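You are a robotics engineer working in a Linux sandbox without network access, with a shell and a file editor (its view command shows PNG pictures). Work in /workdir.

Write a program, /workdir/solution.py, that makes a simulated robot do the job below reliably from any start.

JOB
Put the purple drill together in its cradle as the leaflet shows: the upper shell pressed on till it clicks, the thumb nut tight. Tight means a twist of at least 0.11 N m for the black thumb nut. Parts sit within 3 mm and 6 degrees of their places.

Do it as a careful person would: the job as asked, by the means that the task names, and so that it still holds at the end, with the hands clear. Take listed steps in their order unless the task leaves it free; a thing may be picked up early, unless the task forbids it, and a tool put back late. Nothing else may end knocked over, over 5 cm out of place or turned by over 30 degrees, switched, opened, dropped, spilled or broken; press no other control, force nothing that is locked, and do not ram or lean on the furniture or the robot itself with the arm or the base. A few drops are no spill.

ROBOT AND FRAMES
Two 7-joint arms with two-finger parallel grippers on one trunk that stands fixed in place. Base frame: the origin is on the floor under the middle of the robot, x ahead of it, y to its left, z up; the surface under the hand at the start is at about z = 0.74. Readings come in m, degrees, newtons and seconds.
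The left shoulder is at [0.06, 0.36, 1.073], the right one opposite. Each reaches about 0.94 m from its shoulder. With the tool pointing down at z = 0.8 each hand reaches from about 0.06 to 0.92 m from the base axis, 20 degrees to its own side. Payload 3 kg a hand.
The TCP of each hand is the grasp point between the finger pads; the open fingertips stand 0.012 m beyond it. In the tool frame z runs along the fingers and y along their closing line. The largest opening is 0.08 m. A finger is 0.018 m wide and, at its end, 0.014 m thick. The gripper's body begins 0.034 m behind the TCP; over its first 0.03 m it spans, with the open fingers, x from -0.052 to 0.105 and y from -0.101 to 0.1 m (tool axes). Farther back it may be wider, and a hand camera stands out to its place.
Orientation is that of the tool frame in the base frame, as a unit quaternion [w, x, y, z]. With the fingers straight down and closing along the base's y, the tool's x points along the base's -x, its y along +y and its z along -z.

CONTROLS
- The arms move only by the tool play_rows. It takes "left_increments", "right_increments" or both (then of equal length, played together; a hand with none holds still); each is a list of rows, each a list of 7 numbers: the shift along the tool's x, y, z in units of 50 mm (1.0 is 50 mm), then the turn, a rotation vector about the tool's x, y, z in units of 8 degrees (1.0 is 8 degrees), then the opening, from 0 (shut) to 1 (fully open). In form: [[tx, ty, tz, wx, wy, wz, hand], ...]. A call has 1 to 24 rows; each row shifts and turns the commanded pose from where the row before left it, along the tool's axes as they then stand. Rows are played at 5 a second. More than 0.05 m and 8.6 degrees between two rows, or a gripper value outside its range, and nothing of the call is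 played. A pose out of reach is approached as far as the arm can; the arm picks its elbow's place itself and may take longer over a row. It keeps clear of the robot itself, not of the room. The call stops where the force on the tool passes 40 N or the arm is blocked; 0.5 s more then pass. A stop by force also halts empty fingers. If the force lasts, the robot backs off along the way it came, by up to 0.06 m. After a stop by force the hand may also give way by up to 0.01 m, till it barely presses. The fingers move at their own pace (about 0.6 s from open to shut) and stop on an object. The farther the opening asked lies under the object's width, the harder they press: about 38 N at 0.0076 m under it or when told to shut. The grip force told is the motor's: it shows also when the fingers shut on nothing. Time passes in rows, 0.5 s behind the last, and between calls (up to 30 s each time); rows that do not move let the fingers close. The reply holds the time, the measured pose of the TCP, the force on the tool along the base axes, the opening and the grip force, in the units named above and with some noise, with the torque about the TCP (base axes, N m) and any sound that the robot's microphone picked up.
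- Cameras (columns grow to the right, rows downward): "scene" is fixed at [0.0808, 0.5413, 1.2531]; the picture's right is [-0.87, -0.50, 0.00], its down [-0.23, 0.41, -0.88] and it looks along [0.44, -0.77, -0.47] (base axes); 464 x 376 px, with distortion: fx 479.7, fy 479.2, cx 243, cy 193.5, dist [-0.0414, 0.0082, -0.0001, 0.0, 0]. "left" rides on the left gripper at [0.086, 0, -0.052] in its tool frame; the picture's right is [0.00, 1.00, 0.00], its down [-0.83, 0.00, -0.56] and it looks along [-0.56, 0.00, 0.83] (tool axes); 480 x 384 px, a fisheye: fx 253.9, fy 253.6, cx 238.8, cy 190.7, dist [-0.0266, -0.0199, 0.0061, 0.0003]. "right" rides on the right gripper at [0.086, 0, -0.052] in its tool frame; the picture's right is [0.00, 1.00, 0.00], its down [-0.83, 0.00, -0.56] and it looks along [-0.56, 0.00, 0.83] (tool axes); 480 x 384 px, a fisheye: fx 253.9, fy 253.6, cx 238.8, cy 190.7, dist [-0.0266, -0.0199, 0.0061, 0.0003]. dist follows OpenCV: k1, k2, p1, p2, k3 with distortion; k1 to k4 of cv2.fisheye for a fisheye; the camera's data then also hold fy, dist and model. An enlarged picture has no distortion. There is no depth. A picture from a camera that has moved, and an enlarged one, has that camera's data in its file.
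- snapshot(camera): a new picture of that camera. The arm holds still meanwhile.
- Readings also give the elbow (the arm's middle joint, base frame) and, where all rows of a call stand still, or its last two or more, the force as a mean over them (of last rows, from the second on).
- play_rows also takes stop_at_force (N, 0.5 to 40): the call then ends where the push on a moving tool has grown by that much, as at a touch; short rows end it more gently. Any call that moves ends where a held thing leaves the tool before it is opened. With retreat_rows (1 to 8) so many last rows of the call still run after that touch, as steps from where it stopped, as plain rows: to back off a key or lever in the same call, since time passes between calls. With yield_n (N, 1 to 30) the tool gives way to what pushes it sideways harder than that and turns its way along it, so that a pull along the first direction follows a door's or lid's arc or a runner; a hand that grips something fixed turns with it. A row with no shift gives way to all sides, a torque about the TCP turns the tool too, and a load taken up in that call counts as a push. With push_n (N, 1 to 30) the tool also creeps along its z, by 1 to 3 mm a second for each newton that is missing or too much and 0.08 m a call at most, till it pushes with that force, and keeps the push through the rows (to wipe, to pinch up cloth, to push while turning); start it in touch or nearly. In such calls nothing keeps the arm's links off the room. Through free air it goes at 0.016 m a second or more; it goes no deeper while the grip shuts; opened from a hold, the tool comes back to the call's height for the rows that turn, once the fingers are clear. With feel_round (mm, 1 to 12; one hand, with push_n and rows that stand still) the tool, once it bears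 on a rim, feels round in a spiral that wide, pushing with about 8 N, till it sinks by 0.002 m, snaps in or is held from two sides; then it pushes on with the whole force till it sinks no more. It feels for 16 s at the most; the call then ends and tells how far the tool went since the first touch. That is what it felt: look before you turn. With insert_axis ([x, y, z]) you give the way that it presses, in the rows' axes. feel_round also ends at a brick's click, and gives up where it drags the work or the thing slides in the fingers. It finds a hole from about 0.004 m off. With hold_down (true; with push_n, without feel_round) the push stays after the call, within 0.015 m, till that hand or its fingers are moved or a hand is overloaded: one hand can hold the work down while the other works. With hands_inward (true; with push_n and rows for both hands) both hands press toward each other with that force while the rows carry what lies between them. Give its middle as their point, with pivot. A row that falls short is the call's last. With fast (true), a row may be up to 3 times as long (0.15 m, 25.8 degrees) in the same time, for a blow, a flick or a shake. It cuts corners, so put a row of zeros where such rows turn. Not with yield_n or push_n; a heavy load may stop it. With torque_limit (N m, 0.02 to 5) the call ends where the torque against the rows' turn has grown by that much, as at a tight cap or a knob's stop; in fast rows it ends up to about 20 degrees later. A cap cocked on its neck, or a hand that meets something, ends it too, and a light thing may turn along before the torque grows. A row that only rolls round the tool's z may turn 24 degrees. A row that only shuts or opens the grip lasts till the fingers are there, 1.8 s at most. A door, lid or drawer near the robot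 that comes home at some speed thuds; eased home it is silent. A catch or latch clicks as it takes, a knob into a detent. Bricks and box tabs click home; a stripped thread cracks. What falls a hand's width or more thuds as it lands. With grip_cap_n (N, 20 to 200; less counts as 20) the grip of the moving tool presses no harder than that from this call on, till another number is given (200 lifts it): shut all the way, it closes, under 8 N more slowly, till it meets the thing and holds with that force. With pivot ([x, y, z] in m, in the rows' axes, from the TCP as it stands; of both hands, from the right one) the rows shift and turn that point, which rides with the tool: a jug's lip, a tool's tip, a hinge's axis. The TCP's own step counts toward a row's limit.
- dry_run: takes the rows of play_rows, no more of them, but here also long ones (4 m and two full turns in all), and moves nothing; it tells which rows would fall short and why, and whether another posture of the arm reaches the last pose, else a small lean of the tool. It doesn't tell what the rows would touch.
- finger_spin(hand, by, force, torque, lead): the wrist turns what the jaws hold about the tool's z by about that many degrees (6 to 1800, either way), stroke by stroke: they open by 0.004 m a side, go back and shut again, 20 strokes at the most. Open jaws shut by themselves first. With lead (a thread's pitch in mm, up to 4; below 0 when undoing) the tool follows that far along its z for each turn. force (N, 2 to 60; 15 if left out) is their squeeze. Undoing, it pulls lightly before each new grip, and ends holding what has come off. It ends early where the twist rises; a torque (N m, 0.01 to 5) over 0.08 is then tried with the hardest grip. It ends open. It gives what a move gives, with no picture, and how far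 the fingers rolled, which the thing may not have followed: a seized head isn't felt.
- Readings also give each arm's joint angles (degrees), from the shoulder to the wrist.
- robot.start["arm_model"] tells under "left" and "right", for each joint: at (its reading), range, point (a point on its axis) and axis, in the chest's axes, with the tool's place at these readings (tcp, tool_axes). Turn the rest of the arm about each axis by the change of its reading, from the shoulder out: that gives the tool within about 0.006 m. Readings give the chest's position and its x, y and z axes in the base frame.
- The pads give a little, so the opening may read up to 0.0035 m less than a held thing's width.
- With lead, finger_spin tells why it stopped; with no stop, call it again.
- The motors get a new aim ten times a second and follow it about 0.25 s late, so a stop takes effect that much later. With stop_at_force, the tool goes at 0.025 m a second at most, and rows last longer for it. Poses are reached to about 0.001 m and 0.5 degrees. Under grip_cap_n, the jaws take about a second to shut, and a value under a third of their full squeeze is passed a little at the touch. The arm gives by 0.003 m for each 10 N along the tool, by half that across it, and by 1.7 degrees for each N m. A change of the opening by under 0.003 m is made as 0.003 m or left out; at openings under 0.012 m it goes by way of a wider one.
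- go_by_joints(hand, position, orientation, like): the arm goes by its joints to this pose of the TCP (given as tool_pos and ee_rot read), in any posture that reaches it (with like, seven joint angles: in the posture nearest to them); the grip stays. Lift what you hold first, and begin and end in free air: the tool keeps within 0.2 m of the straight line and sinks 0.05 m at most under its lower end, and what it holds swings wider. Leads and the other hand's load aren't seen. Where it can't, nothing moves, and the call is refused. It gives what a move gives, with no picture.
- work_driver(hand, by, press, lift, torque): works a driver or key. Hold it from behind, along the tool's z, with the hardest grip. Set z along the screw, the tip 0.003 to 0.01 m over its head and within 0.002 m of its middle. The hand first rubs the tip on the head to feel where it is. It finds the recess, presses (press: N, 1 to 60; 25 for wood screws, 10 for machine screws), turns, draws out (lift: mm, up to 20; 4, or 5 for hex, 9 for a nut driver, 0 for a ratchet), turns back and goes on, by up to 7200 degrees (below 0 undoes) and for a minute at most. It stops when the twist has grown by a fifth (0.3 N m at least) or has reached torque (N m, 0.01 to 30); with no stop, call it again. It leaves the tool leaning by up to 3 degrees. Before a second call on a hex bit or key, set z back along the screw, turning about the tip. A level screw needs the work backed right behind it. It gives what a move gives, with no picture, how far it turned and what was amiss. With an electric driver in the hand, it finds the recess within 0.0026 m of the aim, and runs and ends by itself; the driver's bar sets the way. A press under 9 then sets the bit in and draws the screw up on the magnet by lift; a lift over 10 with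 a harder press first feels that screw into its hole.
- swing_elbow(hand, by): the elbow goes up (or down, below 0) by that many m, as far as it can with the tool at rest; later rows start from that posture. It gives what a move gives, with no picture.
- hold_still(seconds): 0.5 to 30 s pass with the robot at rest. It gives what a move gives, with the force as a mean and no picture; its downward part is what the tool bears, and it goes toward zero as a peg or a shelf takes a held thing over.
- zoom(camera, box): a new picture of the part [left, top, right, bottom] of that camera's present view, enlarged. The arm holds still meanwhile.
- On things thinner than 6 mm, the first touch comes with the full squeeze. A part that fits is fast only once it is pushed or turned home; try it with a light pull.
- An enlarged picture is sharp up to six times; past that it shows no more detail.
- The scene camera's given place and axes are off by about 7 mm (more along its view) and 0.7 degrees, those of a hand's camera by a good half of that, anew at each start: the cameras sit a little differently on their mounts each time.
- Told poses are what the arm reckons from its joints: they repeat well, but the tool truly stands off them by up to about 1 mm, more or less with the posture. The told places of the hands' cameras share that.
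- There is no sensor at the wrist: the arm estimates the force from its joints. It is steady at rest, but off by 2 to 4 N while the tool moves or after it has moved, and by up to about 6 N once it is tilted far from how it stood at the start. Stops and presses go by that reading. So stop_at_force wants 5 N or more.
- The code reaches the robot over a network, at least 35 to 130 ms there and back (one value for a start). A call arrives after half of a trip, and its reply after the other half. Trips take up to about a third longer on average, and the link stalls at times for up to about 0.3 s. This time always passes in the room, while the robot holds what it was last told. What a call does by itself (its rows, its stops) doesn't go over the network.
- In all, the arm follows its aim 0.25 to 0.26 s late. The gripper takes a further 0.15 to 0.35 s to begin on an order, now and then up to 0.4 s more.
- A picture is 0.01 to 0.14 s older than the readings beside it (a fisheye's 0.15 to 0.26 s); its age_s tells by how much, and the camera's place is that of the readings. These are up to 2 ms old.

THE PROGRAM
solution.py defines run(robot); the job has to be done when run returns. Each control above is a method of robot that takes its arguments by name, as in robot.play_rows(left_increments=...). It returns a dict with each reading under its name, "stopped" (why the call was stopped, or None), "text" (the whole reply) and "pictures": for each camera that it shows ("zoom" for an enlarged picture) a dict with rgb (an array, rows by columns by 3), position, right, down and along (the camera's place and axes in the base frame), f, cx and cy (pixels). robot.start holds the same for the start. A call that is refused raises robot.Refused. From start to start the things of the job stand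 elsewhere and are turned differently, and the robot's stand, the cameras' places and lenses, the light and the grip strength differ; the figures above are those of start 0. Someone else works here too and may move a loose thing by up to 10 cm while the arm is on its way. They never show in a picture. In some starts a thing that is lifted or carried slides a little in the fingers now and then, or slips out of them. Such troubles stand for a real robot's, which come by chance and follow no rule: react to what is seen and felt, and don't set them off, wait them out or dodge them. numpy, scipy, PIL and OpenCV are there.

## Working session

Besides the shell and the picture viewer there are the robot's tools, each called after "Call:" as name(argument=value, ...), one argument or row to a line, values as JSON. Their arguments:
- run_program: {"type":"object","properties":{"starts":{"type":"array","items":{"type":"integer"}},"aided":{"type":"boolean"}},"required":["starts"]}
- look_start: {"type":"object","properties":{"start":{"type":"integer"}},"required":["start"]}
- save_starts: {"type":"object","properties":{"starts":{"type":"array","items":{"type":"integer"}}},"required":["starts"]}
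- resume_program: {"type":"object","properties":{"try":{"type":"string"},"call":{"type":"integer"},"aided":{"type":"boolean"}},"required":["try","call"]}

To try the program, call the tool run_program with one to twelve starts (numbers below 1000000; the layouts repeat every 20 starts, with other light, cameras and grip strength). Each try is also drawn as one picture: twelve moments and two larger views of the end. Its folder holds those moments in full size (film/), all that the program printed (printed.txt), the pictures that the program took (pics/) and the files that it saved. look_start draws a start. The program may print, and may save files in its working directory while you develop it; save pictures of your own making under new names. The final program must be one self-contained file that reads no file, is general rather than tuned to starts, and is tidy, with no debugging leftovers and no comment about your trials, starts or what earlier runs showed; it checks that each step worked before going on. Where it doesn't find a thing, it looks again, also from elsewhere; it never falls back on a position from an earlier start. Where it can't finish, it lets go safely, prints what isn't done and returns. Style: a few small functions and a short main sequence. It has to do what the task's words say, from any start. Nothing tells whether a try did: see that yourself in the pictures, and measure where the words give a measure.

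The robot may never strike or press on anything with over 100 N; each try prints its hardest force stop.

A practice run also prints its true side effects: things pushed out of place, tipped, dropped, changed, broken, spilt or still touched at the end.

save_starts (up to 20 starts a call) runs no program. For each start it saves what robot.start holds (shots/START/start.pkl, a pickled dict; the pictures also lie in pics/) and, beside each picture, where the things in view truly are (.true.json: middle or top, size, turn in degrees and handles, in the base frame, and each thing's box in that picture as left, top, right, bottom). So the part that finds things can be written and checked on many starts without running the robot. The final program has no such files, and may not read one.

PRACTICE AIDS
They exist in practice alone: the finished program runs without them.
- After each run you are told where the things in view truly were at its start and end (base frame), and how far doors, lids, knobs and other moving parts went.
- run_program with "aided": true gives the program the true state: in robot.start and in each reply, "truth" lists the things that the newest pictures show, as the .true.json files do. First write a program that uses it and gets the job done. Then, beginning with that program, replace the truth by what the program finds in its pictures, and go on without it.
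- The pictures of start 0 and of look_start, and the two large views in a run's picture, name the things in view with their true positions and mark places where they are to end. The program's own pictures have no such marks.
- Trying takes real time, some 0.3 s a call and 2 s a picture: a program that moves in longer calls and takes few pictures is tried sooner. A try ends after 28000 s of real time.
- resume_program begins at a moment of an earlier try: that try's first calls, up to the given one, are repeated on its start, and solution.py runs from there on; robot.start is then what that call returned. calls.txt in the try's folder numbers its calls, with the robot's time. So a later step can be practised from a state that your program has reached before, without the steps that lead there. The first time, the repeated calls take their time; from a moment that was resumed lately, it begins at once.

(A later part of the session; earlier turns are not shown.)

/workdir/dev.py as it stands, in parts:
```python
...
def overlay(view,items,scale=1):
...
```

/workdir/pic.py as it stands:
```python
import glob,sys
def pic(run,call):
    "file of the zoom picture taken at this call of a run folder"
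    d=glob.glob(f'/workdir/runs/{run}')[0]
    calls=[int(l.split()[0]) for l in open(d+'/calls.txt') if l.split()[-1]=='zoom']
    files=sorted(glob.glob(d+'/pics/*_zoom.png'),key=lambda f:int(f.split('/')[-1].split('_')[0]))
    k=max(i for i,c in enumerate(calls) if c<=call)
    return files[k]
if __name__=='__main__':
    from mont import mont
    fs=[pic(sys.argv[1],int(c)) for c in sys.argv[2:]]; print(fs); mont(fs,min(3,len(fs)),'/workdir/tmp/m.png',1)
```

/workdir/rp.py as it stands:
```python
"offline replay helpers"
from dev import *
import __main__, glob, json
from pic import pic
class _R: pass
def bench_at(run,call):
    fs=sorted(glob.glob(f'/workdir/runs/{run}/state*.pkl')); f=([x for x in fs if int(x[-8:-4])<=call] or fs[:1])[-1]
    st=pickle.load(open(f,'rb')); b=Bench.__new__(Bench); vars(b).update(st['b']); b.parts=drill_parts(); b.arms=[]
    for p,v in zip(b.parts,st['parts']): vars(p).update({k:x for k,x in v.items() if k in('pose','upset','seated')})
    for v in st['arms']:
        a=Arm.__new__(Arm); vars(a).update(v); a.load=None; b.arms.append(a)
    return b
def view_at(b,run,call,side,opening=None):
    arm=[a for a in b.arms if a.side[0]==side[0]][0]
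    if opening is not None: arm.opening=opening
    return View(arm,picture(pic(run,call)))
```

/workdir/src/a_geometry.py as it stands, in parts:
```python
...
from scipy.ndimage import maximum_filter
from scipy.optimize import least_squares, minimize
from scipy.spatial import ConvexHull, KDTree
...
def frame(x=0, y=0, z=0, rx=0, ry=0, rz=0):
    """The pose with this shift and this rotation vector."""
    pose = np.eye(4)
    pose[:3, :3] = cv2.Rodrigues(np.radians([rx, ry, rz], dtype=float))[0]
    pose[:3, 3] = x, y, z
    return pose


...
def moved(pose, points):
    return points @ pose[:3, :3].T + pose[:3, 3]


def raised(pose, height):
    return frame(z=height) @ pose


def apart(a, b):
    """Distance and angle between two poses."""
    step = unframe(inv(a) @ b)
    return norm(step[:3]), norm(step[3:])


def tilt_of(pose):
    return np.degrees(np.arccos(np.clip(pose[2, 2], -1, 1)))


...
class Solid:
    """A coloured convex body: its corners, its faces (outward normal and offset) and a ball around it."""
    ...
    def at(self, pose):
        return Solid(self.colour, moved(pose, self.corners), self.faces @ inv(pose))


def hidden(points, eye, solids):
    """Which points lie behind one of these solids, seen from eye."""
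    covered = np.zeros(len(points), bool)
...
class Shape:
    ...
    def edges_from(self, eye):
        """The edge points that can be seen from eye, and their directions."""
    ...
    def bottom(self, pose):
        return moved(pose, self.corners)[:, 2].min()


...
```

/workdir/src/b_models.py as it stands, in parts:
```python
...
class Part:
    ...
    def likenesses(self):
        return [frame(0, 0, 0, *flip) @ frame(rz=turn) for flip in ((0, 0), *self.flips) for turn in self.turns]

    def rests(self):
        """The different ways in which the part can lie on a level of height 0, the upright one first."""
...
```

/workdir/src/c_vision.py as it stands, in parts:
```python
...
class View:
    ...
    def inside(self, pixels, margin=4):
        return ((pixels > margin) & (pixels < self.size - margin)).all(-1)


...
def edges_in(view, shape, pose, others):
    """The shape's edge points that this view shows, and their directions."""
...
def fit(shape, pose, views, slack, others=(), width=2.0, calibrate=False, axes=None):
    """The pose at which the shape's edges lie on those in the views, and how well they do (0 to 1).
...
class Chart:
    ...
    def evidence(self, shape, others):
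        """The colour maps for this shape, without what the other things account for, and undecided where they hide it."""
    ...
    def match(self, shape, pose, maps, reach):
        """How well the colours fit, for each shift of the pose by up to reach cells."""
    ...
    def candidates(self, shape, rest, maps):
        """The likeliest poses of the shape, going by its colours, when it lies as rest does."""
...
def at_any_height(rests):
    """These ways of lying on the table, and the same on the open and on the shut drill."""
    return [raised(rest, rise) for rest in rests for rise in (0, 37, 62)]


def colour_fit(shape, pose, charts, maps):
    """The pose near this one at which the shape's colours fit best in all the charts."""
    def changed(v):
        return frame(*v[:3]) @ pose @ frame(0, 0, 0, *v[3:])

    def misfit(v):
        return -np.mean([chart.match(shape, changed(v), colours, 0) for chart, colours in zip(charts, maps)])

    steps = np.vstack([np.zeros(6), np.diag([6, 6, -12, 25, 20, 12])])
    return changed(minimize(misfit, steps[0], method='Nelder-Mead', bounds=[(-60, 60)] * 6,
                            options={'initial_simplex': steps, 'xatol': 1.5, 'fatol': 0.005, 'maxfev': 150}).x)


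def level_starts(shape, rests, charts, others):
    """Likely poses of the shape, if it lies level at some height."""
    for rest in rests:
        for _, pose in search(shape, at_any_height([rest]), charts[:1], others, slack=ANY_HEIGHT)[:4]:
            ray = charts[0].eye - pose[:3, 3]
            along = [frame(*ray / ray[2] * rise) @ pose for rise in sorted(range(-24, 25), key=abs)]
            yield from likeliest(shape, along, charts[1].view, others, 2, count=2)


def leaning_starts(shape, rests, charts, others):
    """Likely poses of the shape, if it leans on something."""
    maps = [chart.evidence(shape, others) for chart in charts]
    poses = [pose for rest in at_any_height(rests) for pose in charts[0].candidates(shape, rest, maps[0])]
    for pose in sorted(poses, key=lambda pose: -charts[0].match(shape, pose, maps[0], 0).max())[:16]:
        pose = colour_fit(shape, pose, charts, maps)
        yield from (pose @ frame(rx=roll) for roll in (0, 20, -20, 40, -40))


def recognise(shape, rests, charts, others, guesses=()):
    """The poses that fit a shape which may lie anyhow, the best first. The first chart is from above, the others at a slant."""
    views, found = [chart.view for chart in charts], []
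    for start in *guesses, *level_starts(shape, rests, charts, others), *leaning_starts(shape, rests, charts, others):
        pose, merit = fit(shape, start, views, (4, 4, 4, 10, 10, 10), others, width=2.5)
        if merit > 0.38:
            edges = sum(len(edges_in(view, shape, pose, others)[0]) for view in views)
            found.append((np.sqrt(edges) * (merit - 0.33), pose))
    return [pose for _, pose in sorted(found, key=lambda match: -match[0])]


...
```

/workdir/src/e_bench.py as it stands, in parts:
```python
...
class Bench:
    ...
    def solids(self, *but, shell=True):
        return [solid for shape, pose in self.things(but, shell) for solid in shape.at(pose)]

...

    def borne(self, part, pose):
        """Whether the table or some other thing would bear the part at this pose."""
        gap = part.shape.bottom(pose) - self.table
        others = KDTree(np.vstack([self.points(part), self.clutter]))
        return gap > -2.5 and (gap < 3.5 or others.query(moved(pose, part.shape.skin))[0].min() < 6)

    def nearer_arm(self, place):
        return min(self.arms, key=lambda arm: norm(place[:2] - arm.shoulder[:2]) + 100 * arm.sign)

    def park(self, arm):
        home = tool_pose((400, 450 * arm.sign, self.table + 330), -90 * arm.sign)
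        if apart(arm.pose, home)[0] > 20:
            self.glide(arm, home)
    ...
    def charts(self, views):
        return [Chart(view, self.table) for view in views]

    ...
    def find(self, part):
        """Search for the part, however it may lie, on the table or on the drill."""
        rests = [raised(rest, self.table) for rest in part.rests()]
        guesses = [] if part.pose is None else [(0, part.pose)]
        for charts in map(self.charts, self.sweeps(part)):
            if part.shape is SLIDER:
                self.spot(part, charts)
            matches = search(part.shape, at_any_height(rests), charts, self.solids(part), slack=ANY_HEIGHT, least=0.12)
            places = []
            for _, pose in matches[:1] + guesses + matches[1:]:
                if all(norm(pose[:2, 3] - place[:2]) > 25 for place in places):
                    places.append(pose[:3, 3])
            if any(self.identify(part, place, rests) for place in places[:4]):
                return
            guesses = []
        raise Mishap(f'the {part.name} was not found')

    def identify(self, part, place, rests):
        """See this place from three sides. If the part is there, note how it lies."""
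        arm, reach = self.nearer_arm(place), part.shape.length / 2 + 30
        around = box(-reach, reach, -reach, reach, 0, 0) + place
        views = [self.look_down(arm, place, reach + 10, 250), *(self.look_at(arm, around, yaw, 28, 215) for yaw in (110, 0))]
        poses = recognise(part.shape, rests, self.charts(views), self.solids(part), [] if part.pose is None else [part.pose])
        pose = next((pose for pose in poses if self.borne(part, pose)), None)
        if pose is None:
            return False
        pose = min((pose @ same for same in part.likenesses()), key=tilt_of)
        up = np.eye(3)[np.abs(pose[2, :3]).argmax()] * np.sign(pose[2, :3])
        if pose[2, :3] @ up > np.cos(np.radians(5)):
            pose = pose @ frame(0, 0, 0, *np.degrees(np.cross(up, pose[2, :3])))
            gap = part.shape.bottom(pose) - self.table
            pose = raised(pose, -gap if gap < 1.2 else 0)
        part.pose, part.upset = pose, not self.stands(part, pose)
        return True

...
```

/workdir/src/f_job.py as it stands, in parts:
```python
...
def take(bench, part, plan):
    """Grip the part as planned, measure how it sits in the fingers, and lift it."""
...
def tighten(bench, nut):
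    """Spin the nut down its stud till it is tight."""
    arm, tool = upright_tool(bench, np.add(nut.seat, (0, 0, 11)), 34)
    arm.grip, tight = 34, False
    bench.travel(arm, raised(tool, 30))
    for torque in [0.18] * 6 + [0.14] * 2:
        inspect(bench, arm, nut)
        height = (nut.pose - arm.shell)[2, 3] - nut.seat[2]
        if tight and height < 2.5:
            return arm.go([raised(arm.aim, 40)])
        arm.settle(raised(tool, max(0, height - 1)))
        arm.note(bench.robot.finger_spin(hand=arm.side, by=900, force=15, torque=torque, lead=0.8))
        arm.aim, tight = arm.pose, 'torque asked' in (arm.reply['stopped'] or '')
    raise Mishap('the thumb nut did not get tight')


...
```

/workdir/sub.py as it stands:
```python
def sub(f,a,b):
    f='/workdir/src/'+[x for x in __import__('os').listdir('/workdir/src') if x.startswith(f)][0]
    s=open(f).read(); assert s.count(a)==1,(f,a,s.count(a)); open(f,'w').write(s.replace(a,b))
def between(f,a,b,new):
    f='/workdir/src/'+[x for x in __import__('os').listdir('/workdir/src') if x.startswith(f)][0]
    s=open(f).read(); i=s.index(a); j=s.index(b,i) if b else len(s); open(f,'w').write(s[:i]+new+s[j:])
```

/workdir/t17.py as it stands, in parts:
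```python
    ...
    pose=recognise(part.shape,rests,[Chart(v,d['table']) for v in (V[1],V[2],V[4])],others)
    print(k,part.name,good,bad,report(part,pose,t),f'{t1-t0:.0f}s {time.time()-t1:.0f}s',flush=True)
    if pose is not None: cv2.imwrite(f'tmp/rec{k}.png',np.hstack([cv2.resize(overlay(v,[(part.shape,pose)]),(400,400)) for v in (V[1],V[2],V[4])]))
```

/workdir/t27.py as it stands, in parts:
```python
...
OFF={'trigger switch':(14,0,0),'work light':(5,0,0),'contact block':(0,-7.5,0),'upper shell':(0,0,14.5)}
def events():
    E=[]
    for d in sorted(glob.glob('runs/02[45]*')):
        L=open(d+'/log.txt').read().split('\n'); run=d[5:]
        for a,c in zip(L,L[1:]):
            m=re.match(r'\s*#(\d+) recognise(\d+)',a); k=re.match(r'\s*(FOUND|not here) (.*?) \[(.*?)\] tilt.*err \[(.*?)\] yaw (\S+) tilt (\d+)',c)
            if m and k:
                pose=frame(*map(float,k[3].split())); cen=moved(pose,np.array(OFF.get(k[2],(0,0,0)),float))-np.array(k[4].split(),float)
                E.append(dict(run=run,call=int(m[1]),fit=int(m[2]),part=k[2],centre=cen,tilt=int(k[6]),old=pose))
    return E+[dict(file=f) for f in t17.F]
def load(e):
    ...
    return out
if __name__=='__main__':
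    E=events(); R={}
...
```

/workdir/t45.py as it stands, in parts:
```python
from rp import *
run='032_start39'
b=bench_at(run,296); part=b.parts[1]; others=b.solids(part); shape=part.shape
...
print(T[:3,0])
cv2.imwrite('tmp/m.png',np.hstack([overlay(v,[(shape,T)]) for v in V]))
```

```bash
cd /workdir && sed -i "s/^def events():/def events(pat='runs\/02[45]*',old=True):/; s/glob.glob('runs\/02\[45\]\*')/glob.glob(pat)/; s/return E+\[dict(file=f) for f in t17.F\]/return E+[dict(file=f) for f in t17.F if old]/" t27.py && cat > t46.py <<'EOF'
from rp import *
import t27,sys
def edge_map(view, scale):
    """For each of eight directions, how near each pixel is to a clear edge that runs that way."""
    smooth = cv2.GaussianBlur(view.image, (0, 0), 0.3 * scale)
    slope = np.dstack([cv2.Scharr(smooth, -1, *order)[..., None] for order in ((1, 0), (0, 1))]) if 0 else np.stack([cv2.Scharr(smooth, -1, *o) for o in ((1, 0), (0, 1))], -1) / 32 * scale
    faint = FAINT * np.clip(smooth.mean(2) / 120, 0.2, 1)
    maps = []
    for angle in np.arange(8) * np.pi / 8:
        across, along = (((slope @ np.float32(way)) ** 2).sum(2) for way in ((-np.sin(angle), np.cos(angle)), (np.cos(angle), np.sin(angle))))
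        clear = np.maximum(0, across - K * along) / (across + faint)
        k=int(W*scale)|1
        maps.append(cv2.GaussianBlur(cv2.dilate(clear, np.ones((k, k))), (0, 0), G * scale))
    return np.array(maps)
FAINT,K,W,G=100,3,3,1.0
def tumbled(shape, centre, views, n, R=18):
    shifts = np.array(list(product(range(-R, R+1, 3), repeat=3)))
    maps = [np.pad(edge_map(v, v.f / norm(centre - v.pose[:3, 3])),((0,0),(1,1),(1,1))) for v in views]
    offsets = [np.int32(v.pixels(centre + shifts) - v.pixels(centre)) for v in views]
    found = []
    for turn in Rotation.random(n, 0).as_rotvec(degrees=True):
        pose, score, count = frame(*centre, *turn), 0, 0
        for view, edge, offset in zip(views, maps, offsets):
            points, tangents = shape.edges_from(moved(inv(pose), view.pose[:3, 3]))
            count += len(points)
            points, tangents = (x[::len(x) // 50 + 1] for x in (points, tangents))
            pixels, ahead = (view.pixels(moved(pose, points + k * tangents)) for k in (0, 0.1))
            way = np.int32(np.arctan2(*(ahead - pixels).T[::-1]) / np.pi * 8 + 8.5) % 8
            idx = (way*edge.shape[1] + np.int32(pixels[:,1]+1))*edge.shape[2]+np.int32(pixels[:,0]+1)
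            score = score + edge.take(idx[:,None] + offset @ [1, edge.shape[2]], mode='clip').mean(0)
        found.append((score.max()/3, frame(*shifts[score.argmax()]) @ pose))
    return sorted(found, key=lambda f: -f[0])
def evs():
    E=t27.events('runs/032*',False)+[e for e in t27.events('runs/029_start24',False) if e['call']==321]
    return [e for e in E if min(e['tilt']%90,-e['tilt']%90)>4 and not (e['run']=='032_start39' and e['call']>311) and not (e['run']=='032_start33' and e['part']=='thumb nut')]
if __name__=='__main__':
  for e in evs()[int(sys.argv[1])::2]:
    V,part,others,table=t27.load(e); shape=part.shape; t0=time.time()
    off=np.array(t27.OFF.get(part.name,(0,0,0)),float)
    F=tumbled(shape,e['centre']+[7,-5,-10],V,1500); t1=time.time(); out=[]
    for k,(s,p) in enumerate(F[:60]):
        q,m=fit(shape,p,V,(4,4,4,10,10,10),others,width=3); out.append((m,k,s,norm(moved(q,off)-e['centre'])))
    ok=[o for o in out if o[3]<3.2 and o[0]>0.38]; bad=[o for o in out if o[3]>=3.2]
    print(e['run'],e['call'],e['part'],e['tilt'],'ok',len(ok),'first',ok and ok[0][1],'best',ok and round(max(ok)[0],2),'bad',bad and round(max(bad)[0],2),f'{t1-t0:.0f}s {time.time()-t1:.0f}s',flush=True)
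EOF
for i in 0 1; do OMP_NUM_THREADS=1 timeout 550 python t46.py $i > tmp/o$i.txt 2>&1 & done; wait; cat tmp/o0.txt tmp/o1.txt
```

```text
032_start21 214 gearbox 27 ok 7 first 0 best 0.49 bad 0.38 20s 9s
032_start21 1148 thumb nut 53 ok 54 first 0 best 0.56 bad 0.3 7s 3s
032_start28 676 contact block 19 ok 6 first 0 best 0.68 bad 0.38 8s 4s
/workdir/t46.py:30: RuntimeWarning: Mean of empty slice.
  score = score + edge.take(idx[:,None] + offset @ [1, edge.shape[2]], mode='clip').mean(0)
numpy/_core/_methods.py:136: RuntimeWarning: invalid value encountered in divide
  ret = um.true_divide(
032_start29 773 upper shell 6 ok 0 first [] best [] bad 0.31 8s 2s
032_start34 182 gearbox 28 ok 12 first 0 best 0.61 bad 0.33 20s 11s
032_start35 627 speed board 14 ok 16 first 0 best 0.58 bad 0.52 14s 9s
032_start39 311 motor 101 ok 7 first 0 best 0.62 bad 0.31 10s 7s
/workdir/t46.py:30: RuntimeWarning: Mean of empty slice.
  score = score + edge.take(idx[:,None] + offset @ [1, edge.shape[2]], mode='clip').mean(0)
numpy/_core/_methods.py:136: RuntimeWarning: invalid value encountered in divide
  ret = um.true_divide(
032_start21 910 upper shell 5 ok 0 first [] best [] bad 0.67 7s 2s
032_start25 196 gearbox 12 ok 3 first 0 best 0.57 bad 0.34 19s 10s
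032_start29 737 upper shell 6 ok 0 first [] best [] bad 0.26 8s 2s
032_start33 385 motor 52 ok 15 first 0 best 0.63 bad 0.44 12s 8s
032_start35 182 gearbox 54 ok 6 first 0 best 0.61 bad 0.38 21s 10s
032_start39 296 motor 101 ok 6 first 0 best 0.62 bad 0.37 14s 6s
029_start24 321 gearbox 133 ok 12 first 0 best 0.6 bad 0.32 16s 11s
```

```bash
cd /workdir && python - <<'EOF'
from sub import *
sub('a',"from scipy.optimize import least_squares, minimize","from scipy.optimize import least_squares")
between('c','def colour_fit(','def level_starts','')
between('c','def leaning_starts(','def recognise','''def edge_maps(view, place):
    """For each of eight directions, how near each pixel is to a clear edge that runs that way."""
    scale = view.f / norm(place - view.pose[:3, 3])
    smooth = cv2.GaussianBlur(view.image, (0, 0), 0.3 * scale)
    slope = np.stack([cv2.Scharr(smooth, -1, *order) for order in ((1, 0), (0, 1))], -1) * np.float32(scale / 32)
    faint, near, maps = 100 * np.clip(smooth.mean(2) / 120, 0.2, 1), np.ones((int(3 * scale) | 1,) * 2), []
    for angle in np.arange(8) * np.pi / 8:
        along, across = (((slope @ np.float32([np.cos(a), np.sin(a)])) ** 2).sum(2) for a in (angle, angle + np.pi / 2))
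        maps.append(cv2.GaussianBlur(cv2.dilate(np.maximum(0, across - 3 * along) / (across + faint), near), (0, 0), scale))
    return np.array(maps)


def edge_votes(shape, pose, view, maps, shifts):
    """How well the shape's edges meet those in the view, for each of these shifts of the pose."""
    points, tangents = (values[::len(values) // 50 + 1] for values in shape.edges_from(moved(inv(pose), view.pose[:3, 3])))
    pixels, ahead = (view.pixels(moved(pose, points + k * tangents)) for k in (0, 0.1))
    direction = np.int32(np.arctan2(*(ahead - pixels).T[::-1]) * 8 / np.pi + 8.5) % 8
    offsets = np.int32(view.pixels(pose[:3, 3] + shifts) - view.pixels(pose[:3, 3]))
    strides = [1, view.size[0]]
    first = direction * view.size.prod() + np.int32(pixels) @ strides
    return maps.take(first[:, None] + offsets @ strides, mode='clip').sum(0) / (len(points) + 1)


def leaning_starts(shape, rests, charts, others):
    """Likely poses of the shape, if it is turned just anyhow at the place where its colours show."""
    colours = [chart.evidence(shape, others) for chart in charts]
    poses = [pose for rest in at_any_height(rests) for pose in charts[0].candidates(shape, rest, colours[0])]
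    if not poses:
        return []
    place = max(poses, key=lambda pose: sum(chart.match(shape, pose, maps, 3).max()
                                            for chart, maps in zip(charts, colours)))[:3, 3]
    views = [(chart.view, edge_maps(chart.view, place)) for chart in charts]
    shifts, found = np.array(list(product(range(-21, 22, 3), repeat=3))), []
    for turn in Rotation.random(1500, 0).as_rotvec(degrees=True):
        votes = sum(edge_votes(shape, frame(*place, *turn), *view, shifts) for view in views)
        found.append((votes.max(), frame(*place + shifts[votes.argmax()], *turn)))
    return [pose for _, pose in sorted(found, key=lambda match: -match[0])[:20]]


''')
EOF
cat > t47.py <<'EOF'
from rp import *
import t27,sys
E=t27.events('runs/032*',False)+[e for e in t27.events('runs/029_start24',False) if e['call']==321]+[e for e in t27.events('runs/029_start36',False)]
E=[e for e in E if not (e['run']=='032_start39' and e['call']>311)]
for e in E[int(sys.argv[1])::2]:
    V,part,others,table=t27.load(e); shape=part.shape; t0=time.time(); b=bench_at(e['run'],e['call']); part=[p for p in b.parts if p.name==e['part']][0]
    off=np.array(t27.OFF.get(part.name,(0,0,0)),float)
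    P=[p for p in recognise(shape,[raised(r,table) for r in part.rests()],b.charts(V),others)]
    p=next((p for p in P if b.borne(part,p)),None)
    if p is None: print(e['run'],e['call'],e['part'],e['tilt'],'NONE',len(P),f'{time.time()-t0:.0f}s',flush=True); continue
    d,t=min(((norm(moved(p@s,off)-e['centre']),tilt_of(p@s)) for s in part.likenesses()),key=lambda x:(x[0]>3.2)*100+abs(x[1]-e['tilt']))
    print(e['run'],e['call'],e['part'],e['tilt'],'ok' if d<3.2 and abs(t-e['tilt'])<7 else f'BAD d {d:.1f} t {t:.0f}',f'{time.time()-t0:.0f}s',flush=True)
EOF
for i in 0 1; do (OMP_NUM_THREADS=1 nohup python t47.py $i > tmp/o$i.txt 2>&1 &) ; done; ./lg3 032_start25 915 985 170 | head -30; ./lg3 032_start25 505 560 150 | head -30
```

```text
#921 recognise103 [458.7 185.5 745.9 -56. -171. -0.2] [0.86]
FOUND bit holder [458.7 185.5 746.3 -56. -171.1 0 ] tilt 180 upset True err [0.7 -0.5 0.3] yaw -0.2 tilt 180
plan right cost 4 pitch -24 roll 0 w 18 open 30 lift 0 set down goal [480. 140. 774.4 87.9 -50.8 92.7]
#929 sight104 [-0.5 0.6 0.2 0 0 1. ] 0.88 err [1.4 -0.3 0.1] yaw -1.2 tilt 180
#937 fit105 HOLDER moved [0 0.1 -0.1 -0.6 0 0 ] merit 0.83
#940 fit106 HOLDER moved [-0.2 -0.6 0 0.4 -0.1 0.5] merit 0.86
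#940 fit107 HOLDER moved [0.1 0 0 0 0. 0 ] merit 0.86
held vs plan [-1.5 -0.1 -0.5 -0.3 -0.1 0.5] opening 16.7 err [1.3 -0.9 -44.8] yaw -0.7 tilt 180
#947 hold108 same [-0.1 -0.1 0 -0.3 0 0.2] bit holder shift 0.07 op 16.7 ratio 0.96
#971 recognise109 [295.7 -30.8 853.8 -1. -82.2 0 ] [0.59]
FOUND bit holder [294.9 -32. 848.5 -1.3 -82.2 0.1] tilt 82 upset True err [-184.1 -171. 76.5] yaw -24.8 tilt 90
plan right cost 0 pitch -58 roll 0 w 18 open 30 lift 0 set down goal [500. -160. 750.2 3.6 -6.3 59.9]
#976 sight110 [2.7 4.2 -19.1 0.1 0 0 ] 0.05 err [-164.7 -167. 76.5] yaw -24.6 tilt 90
!! Mishap the bit holder is not where it was
#982 [1819s] place bit holder
#506 fit52 SLIDER moved [0.1 -0.1 0 -0.1 0 -0.1] merit 0.52
#506 fit53 SLIDER moved [-0.1 -0.6 -0.8 2.3 0.4 0.2] merit 0.53
held vs plan [-0.2 -0.5 -0.3 0.4 0.4 0.1] opening 13.0 err [1.1 -1.4 -44.1] yaw 0.4 tilt 0
#513 hold54 same [1.5 -0.1 -0.7 -0.3 -1.9 0.7] direction slider shift 0.41 op 13.0 ratio 1.17
#520 touch7 F [-3.0, 0.9, 1.5] pos [0.7087, 0.0452, 0.8302] op 0.013 []
#523 hold55 same [1.7 -0.1 -0.8 -0.3 -2. 0.6] direction slider shift 0.37 op 13.0 ratio 1.09
#529 touch7 F [-1.8, 0.4, -0.8] pos [0.7086, 0.0453, 0.8302] op 0.013 []
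#532 hold56 same [1.3 -0.1 -0.6 -0.3 -1.7 0.7] direction slider shift 0.32 op 13.0 ratio 1.08
#536 touch7 F [-3.1, 0.5, 0.9] pos [0.7101, 0.0451, 0.8315] op 0.013 []
#539 hold57 same [1.3 0 -0.8 -0.3 -1.4 0.3] direction slider shift 0.25 op 13.0 ratio 1.02
#552 touch7 F [-1.1, 1.4, 1.6] pos [0.7089, 0.0462, 0.8308] op 0.013 []
#555 hold58 same [1.1 0 -0.7 -0.4 -1.3 0.4] direction slider shift 0.31 op 13.0 ratio 1.05
lowered [0.2 -1.4 0.4 -0.1 0 -0.2] lift 0
```

```bash
cd /workdir && cp runs/032_start25/fit109.jpg tmp/m.jpg; awk '/#947/,/#972/' runs/032_start25/log.txt | grep -v settle | cut -c1-200 | head -20
```

```text
    #947 hold108 same [-0.1 -0.1  0.  -0.3 -0.   0.2] bit holder shift 0.07 [0.83, 0.72, 0.71, 0.11, 0.83, 0.73, 0.4] op 16.7 ratio 0.96
    #948 play_rows {'stop_at_force': 8} STOP: None F [-3.5, 1.3, 1.1] pos [0.474, 0.1494, 0.7801] op 0.0167 []
    #948 [1703s] let_go
  #951 [1705s] locate bit holder
    #951 [1705s] find bit holder
      #957 search HOLDER [(0.24, array([283.2, -92.8,  69. ])), (0.24, array([ 283.7, -139.3,   71.1])), (0.23, array([283.3, -67.1, -69.3]))]
      #971 search HOLDER [(0.27, array([277.3, -42.8, -90.8])), (0.27, array([277.2, -42.6,  89.1])), (0.26, array([ 275.5, -147.9,   89.2]))]
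      #971 search HOLDER [(0.3, array([277.3, -42.7,   1.2])), (0.3, array([277.2, -42.7,  -1.3])), (0.28, array([ 275.5, -148. ,    1.4]))]
      #971 search HOLDER [(0.37, array([289.2, -46.6, -71.4])), (0.36, array([ 288.5, -105.2,  -70.5])), (0.35, array([288. , -48.3,  68. ]))]
      #971 search HOLDER [(0.36, array([288.4, -48.8,  70.4])), (0.35, array([ 288.3, -105. ,   70.4])), (0.35, array([288.8, -70.2,  70.7]))]
      #971 search HOLDER [(0.42, array([ 286.9, -112. ,   -0.5])), (0.39, array([287.1, -86.4,  -0.9])), (0.39, array([292.2, -32.3,  -1.1]))]
      #971 search HOLDER [(0.35, array([ 287.4, -112.2,   -0.2])), (0.33, array([287.6, -87.9,  -0.5])), (0.31, array([292.6, -31.3,   1.1]))]
      #971 recognise109 [295.7 -30.8 853.8  -1.  -82.2  -0. ] [0.59]
      FOUND bit holder [294.9 -32.  848.5  -1.3 -82.2   0.1] tilt 82 upset True err [-184.1 -171.    76.5] yaw -24.8 tilt 90
  plan right cost 0 pitch -58 roll 0 w 18 open 30 lift 0 set down goal [ 500.  -160.   750.2    3.6   -6.3   59.9]
  #971 [1800s] take bit holder
    #976 sight110 [  2.7   4.2 -19.1   0.1  -0.    0. ] [0.05, 0.09, 0.1, 0.07, 0.07, 0.06, 0.06] err [-164.7 -167.    76.5] yaw -24.6 tilt 90
    !! Mishap the bit holder is not where it was
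  !! Mishap the bit holder is not where it was
#976 [1816s] recover
```

View /workdir/tmp/m.jpg

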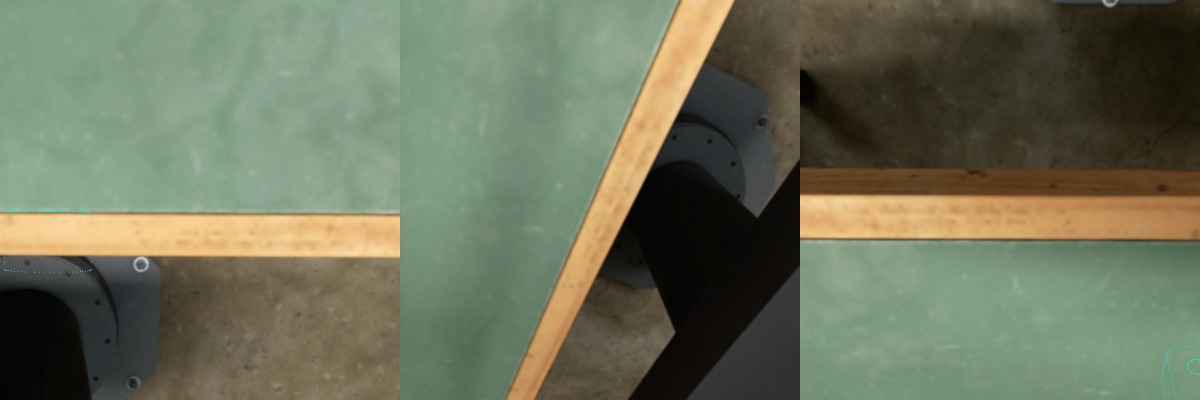

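```bash
cd /workdir && python - <<'EOF'
from sub import *
sub('c',"        if merit > 0.38:\n","        if merit > 0.38 and all(view.inside(view.pixels(pose[:3, 3])) for view in views):\n")
sub('e',"""        others = KDTree(np.vstack([self.points(part), self.clutter]))
        return gap > -2.5 and (gap < 3.5 or others.query(moved(pose, part.shape.skin))[0].min() < 6)""","""        return gap > -2.5 and (gap < 3.5 or KDTree(self.points(part)).query(moved(pose, part.shape.skin))[0].min() < 6)""")
sub('e',"[(0, part.pose)]","[(0.35, part.pose)]")
sub('e',"in matches[:1] + guesses + matches[1:]:","in sorted(matches + guesses, key=lambda match: -match[0]):")
EOF
./lg3 032_start21 345 366 170 | tail -6; ./lg3 032_start33 225 246 170 | tail -6;  ./lg3 032_start35 675 694 170 | tail -6; ./lg3 032_start29 595 660 170 | tail -14; sleep 420; cat tmp/o0.txt tmp/o1.txt | grep -vc ' ok '; cat tmp/o0.txt tmp/o1.txt | wc -l
```

```text
#348 fit34 LOWER_SHELL moved [-0.6 0 0.1 0 0 0.3] merit 0.72
#354 sight35 [0 -0.1 0 0. 0 0 ] 0.78 err [-0.2 0.7 -0.4] yaw 0.7 tilt 0
#362 fit36 TRIGGER moved [0.1 0 0.2 0.1 0.1 0 ] merit 0.41
!! Mishap the fingers did not close on the trigger switch
#228 sight18 [1.2 -1.3 -0.2 0 0. -0.2] 0.61 err [1.1 0.9 -0.4] yaw 0.5 tilt 0
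#242 fit19 MOTOR moved [0.2 0 -0.2 0 0 0 ] merit 0.40
!! Mishap the fingers did not close on the motor
#678 fit75 LOWER_SHELL moved [-0.5 -0.6 0.1 0 0 -0.4] merit 0.70
#685 sight76 [0.1 -0.3 -0.1 0 0 -0.4] 0.79 err [0.1 -0.3 0.1] yaw 179.5 tilt 0
#690 fit77 BOARD moved [0 0 0 -0.1 0.1 0 ] merit 0.44
!! Mishap the fingers did not close on the speed board
#599 fit70 CONTACTS moved [-0.1 -0.1 0 -0.1 0.2 -0.4] merit 0.74
#599 fit71 CONTACTS moved [-0.2 0 -0.1 -0.2 0.2 0 ] merit 0.74
held vs plan [0 -0.2 -0.3 -0.1 0.7 -0.4] opening 18.9 err [0.2 1.1 -44.1] yaw -1.0 tilt 0
#606 hold72 same [0.1 0 -0.1 0.1 0.3 0.1] contact block shift 0.1 op 18.9 ratio 1.03
#610 touch7 F [0.2, -0.6, 2.0] pos [0.5395, 0.0119, 0.8094] op 0.0189 []
#613 hold73 same [0 0.2 -0.6 0.6 2. -0.1] contact block shift 0.71 op 18.9 ratio 1.09
#615 touch7 F [-0.4, 0.0, 0.9] pos [0.5394, 0.0119, 0.8091] op 0.0189 []
#618 hold74 same [0 0.2 -0.6 0.6 2. 0 ] contact block shift 0.71 op 18.9 ratio 1.09
#627 touch7 F [0.2, 0.7, 1.5] pos [0.5403, 0.0121, 0.8093] op 0.0189 []
#630 hold75 same [0.1 0 -0.1 0 0.2 0.2] contact block shift 0.09 op 18.9 ratio 1.06
#641 touch7 F [0.5, 1.2, 0.8] pos [0.5394, 0.0129, 0.8091] op 0.0189 []
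#644 hold76 same [0.1 0 -0.1 0 0.2 0.2] contact block shift 0.09 op 18.9 ratio 1.06
#650 touch7 F [0.3, 1.4, 0.7] pos [0.539, 0.0126, 0.8093] op 0.0189 []
#653 hold77 same [0.1 0 -0.1 0 0.2 0.3] contact block shift 0.09 op 18.9 ratio 1.06
6
38
```

```bash
cd /workdir && sleep 240; cat tmp/o0.txt tmp/o1.txt | grep -v ' ok '; cat tmp/o0.txt tmp/o1.txt | wc -l;  cat tmp/o0.txt tmp/o1.txt | awk '{s+=$NF} END {print s/NR}'; pgrep -f t47
```

```text
032_start21 568 speed board 0 BAD d 2.1 t 20 30s
032_start25 1005 bit holder 90 NONE 9 23s
032_start33 1050 thumb nut 180 NONE 0 3s
032_start33 1080 thumb nut 180 NONE 0 0s
032_start35 182 gearbox 54 BAD d 0.5 t 36 35s
032_start35 1191 thumb nut 0 NONE 0 3s
032_start35 1260 thumb nut 0 NONE 0 3s
032_start25 971 bit holder 90 BAD d 262.6 t 82 30s
032_start25 1022 bit holder 90 NONE 0 32s
032_start33 1035 thumb nut 180 BAD d 383.8 t 99 14s
032_start33 1065 thumb nut 180 NONE 0 0s
032_start34 182 gearbox 28 BAD d 0.5 t 71 28s
032_start35 1206 thumb nut 0 NONE 0 2s
62
22.2742
9402
9404
```

```bash
cd /workdir && cat > t48.py <<'EOF'
from rp import *
import t27,sys
E=t27.events('runs/032*',False); ims=[]
for run,call in (('032_start33',1035),('032_start21',568),('032_start34',182)):
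    e=[e for e in E if e['run']==run and e['call']==call][0]
    V,part,others,table=t27.load(e); b=bench_at(run,call); part=[p for p in b.parts if p.name==e['part']][0]; shape=part.shape
    P=recognise(shape,[raised(r,table) for r in part.rests()],b.charts(V),others); last=None
    for p in P[:25]:
        if last is not None and apart(p,last)[0]<1 and abs(tilt_of(p)-tilt_of(last))<3: continue
        last=p
        print(run,p[:3,3].round(),round(tilt_of(p)),b.borne(part,p),round(fit(shape,p,V,(1,1,1,1,1,1),others,width=0.5)[1],2),[len(edges_in(v,shape,p,others)[0]) for v in V],[round(float(fit(shape,p,[v],(.01,)*6,others,width=0.5)[1]),2) for v in V])
    ims.append(np.hstack([cv2.resize(overlay(v,[(shape,P[0])] if P else []),(400,400)) for v in V]))
cv2.imwrite('tmp/m.png',np.vstack(ims))
EOF
OMP_NUM_THREADS=1 python t48.py
```

```text
032_start33 [ 673. -187.  775.] 99 True 0.49 [98, 26, 111] [0.8, 0.06, 0.29]
032_start33 [ 672. -186.  767.] 99 True 0.56 [39, 16, 58] [0.78, 0.33, 0.34]
032_start33 [ 677. -186.  775.] 82 True 0.31 [29, 17, 81] [0.5, 0.22, 0.21]
032_start33 [ 677. -185.  767.] 82 True 0.39 [1, 0, 22] [0.0, 0.0, 0.4]
032_start21 [681.  54. 800.] 20 True 0.46 [536, 561, 590] [0.62, 0.29, 0.47]
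032_start21 [681.  54. 805.] 15 True 0.47 [530, 590, 540] [0.55, 0.34, 0.51]
032_start21 [681.  54. 793.] 180 True 0.54 [102, 205, 215] [0.57, 0.55, 0.49]
032_start21 [680.  55. 804.] 19 True 0.45 [620, 574, 495] [0.63, 0.28, 0.38]
032_start21 [684.  53. 795.] 73 True 0.47 [331, 386, 423] [0.33, 0.49, 0.5]
032_start21 [680.  53. 802.] 10 True 0.46 [612, 598, 560] [0.43, 0.45, 0.35]
032_start21 [681.  55. 803.] 19 True 0.45 [618, 570, 503] [0.56, 0.25, 0.38]
032_start21 [690.  52. 794.] 93 True 0.49 [271, 217, 320] [0.65, 0.24, 0.41]
032_start21 [690.  53. 793.] 178 True 0.46 [90, 136, 123] [0.66, 0.33, 0.43]
032_start21 [682.  54. 797.] 177 True 0.43 [102, 250, 213] [0.46, 0.25, 0.59]
032_start21 [690.  53. 793.] 178 True 0.46 [90, 136, 123] [0.66, 0.33, 0.42]
032_start21 [683.  54. 793.] 107 True 0.39 [137, 184, 157] [0.57, 0.19, 0.41]
032_start21 [689.  53. 797.] 79 True 0.39 [323, 204, 386] [0.38, 0.18, 0.49]
032_start21 [681.  54. 799.] 139 True 0.39 [168, 274, 102] [0.53, 0.21, 0.5]
032_start21 [682.  54. 783.] 173 True 0.39 [102, 151, 124] [0.5, 0.26, 0.38]
032_start34 [ 781. -177.  776.] 71 True 0.6 [965, 876, 949] [0.6, 0.64, 0.53]
032_start34 [ 781. -177.  777.] 28 True 0.6 [988, 847, 950] [0.6, 0.65, 0.53]
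032_start34 [ 781. -177.  777.] 73 True 0.6 [958, 946, 947] [0.59, 0.64, 0.5]
032_start34 [ 781. -177.  776.] 151 True 0.52 [983, 958, 824] [0.57, 0.5, 0.49]
032_start34 [ 781. -177.  776.] 21 True 0.51 [1000, 965, 938] [0.55, 0.52, 0.45]
032_start34 [ 781. -177.  776.] 61 True 0.51 [967, 966, 936] [0.56, 0.49, 0.47]
032_start34 [ 781. -177.  776.] 44 True 0.51 [974, 954, 948] [0.56, 0.5, 0.45]
032_start34 [ 781. -177.  776.] 55 True 0.51 [966, 947, 952] [0.58, 0.49, 0.45]
032_start34 [ 781. -175.  775.] 150 False 0.56 [978, 929, 943] [0.3, 0.64, 0.34]
```

View /workdir/tmp/m.png

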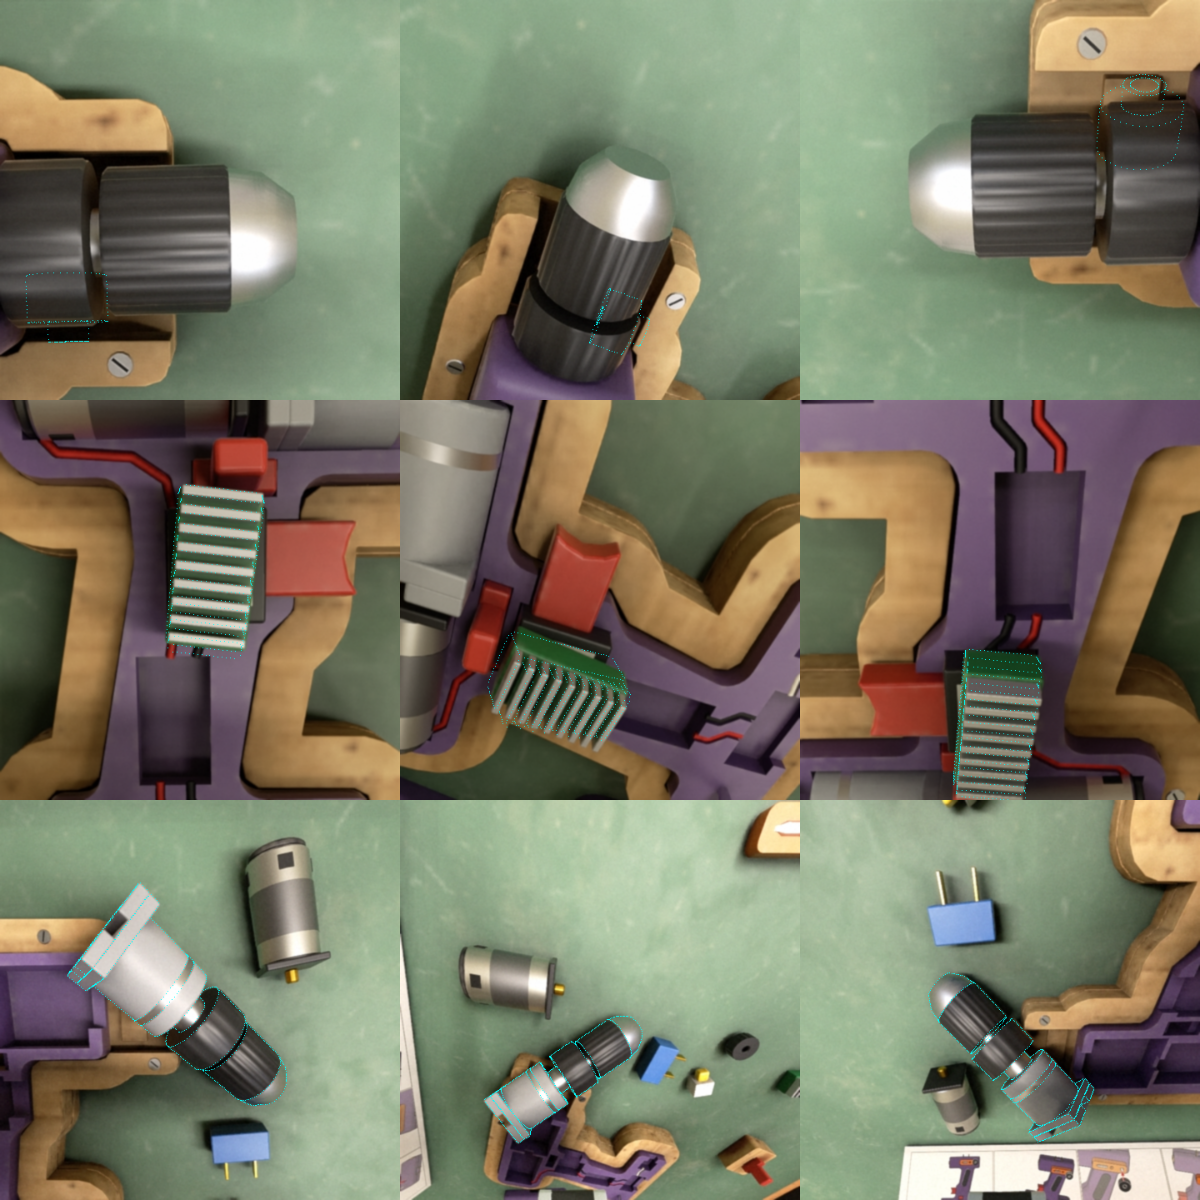

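```bash
cd /workdir && pkill -f t47.py; python - <<'EOF'
from sub import *
between('e','    def borne(','    def nearer_arm','''    def borne(self, part, pose):
        """Whether the table or some other thing would bear the part at this pose."""
        gap = part.shape.bottom(pose) - self.table
        return gap > -2.5 and (gap < 3.5 or KDTree(self.points(part)).query(moved(pose, part.shape.skin))[0].min() < 6)

    def vacant(self, part, pose):
        """Whether the other parts leave room for this one at this pose."""
        points = moved(pose, part.shape.skin)
        inside = [solid.contains(points) for solid in self.solids(part, shell=False) if solid.colour != 'wood']
        return np.any(inside, axis=0).mean() < 0.3

''')
sub('e',"if self.borne(part, pose)), None)","if self.borne(part, pose) and self.vacant(part, pose)), None)")
sub('a','''        return Solid(self.colour, moved(pose, self.corners), self.faces @ inv(pose))
''','''        return Solid(self.colour, moved(pose, self.corners), self.faces @ inv(pose))

    def contains(self, points):
        return (points @ self.faces[:, :3].T + self.faces[:, 3]).max(1) < 0
''')
EOF
cat > t49.py <<'EOF'
from rp import *
b=bench_at('032_start33',1035); nut=b.parts[9]
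for c in ((673,-187,775),(672,-186,767),(677,-186,775)): print(b.vacant(nut,frame(*c,ry=90)))
def frac(part,pose):
    points = moved(pose, part.shape.skin)
    return np.any([s.contains(points) for s in b.solids(part, shell=False) if s.colour != 'wood'],axis=0).mean().round(2)
b=bench_at('032_start33',2000)
print([(p.name,frac(p,p.pose)) for p in b.parts])
EOF
OMP_NUM_THREADS=1 python t49.py; ./mk
```

```text
False
False
False
[('gearbox', np.float64(0.28)), ('motor', np.float64(0.5)), ('trigger switch', np.float64(0.44)), ('direction slider', np.float64(0.4)), ('speed board', np.float64(0.73)), ('work light', np.float64(0.47)), ('contact block', np.float64(0.45)), ('upper shell', np.float64(0.15)), ('bit holder', np.float64(0.0)), ('thumb nut', np.float64(0.0))]
```

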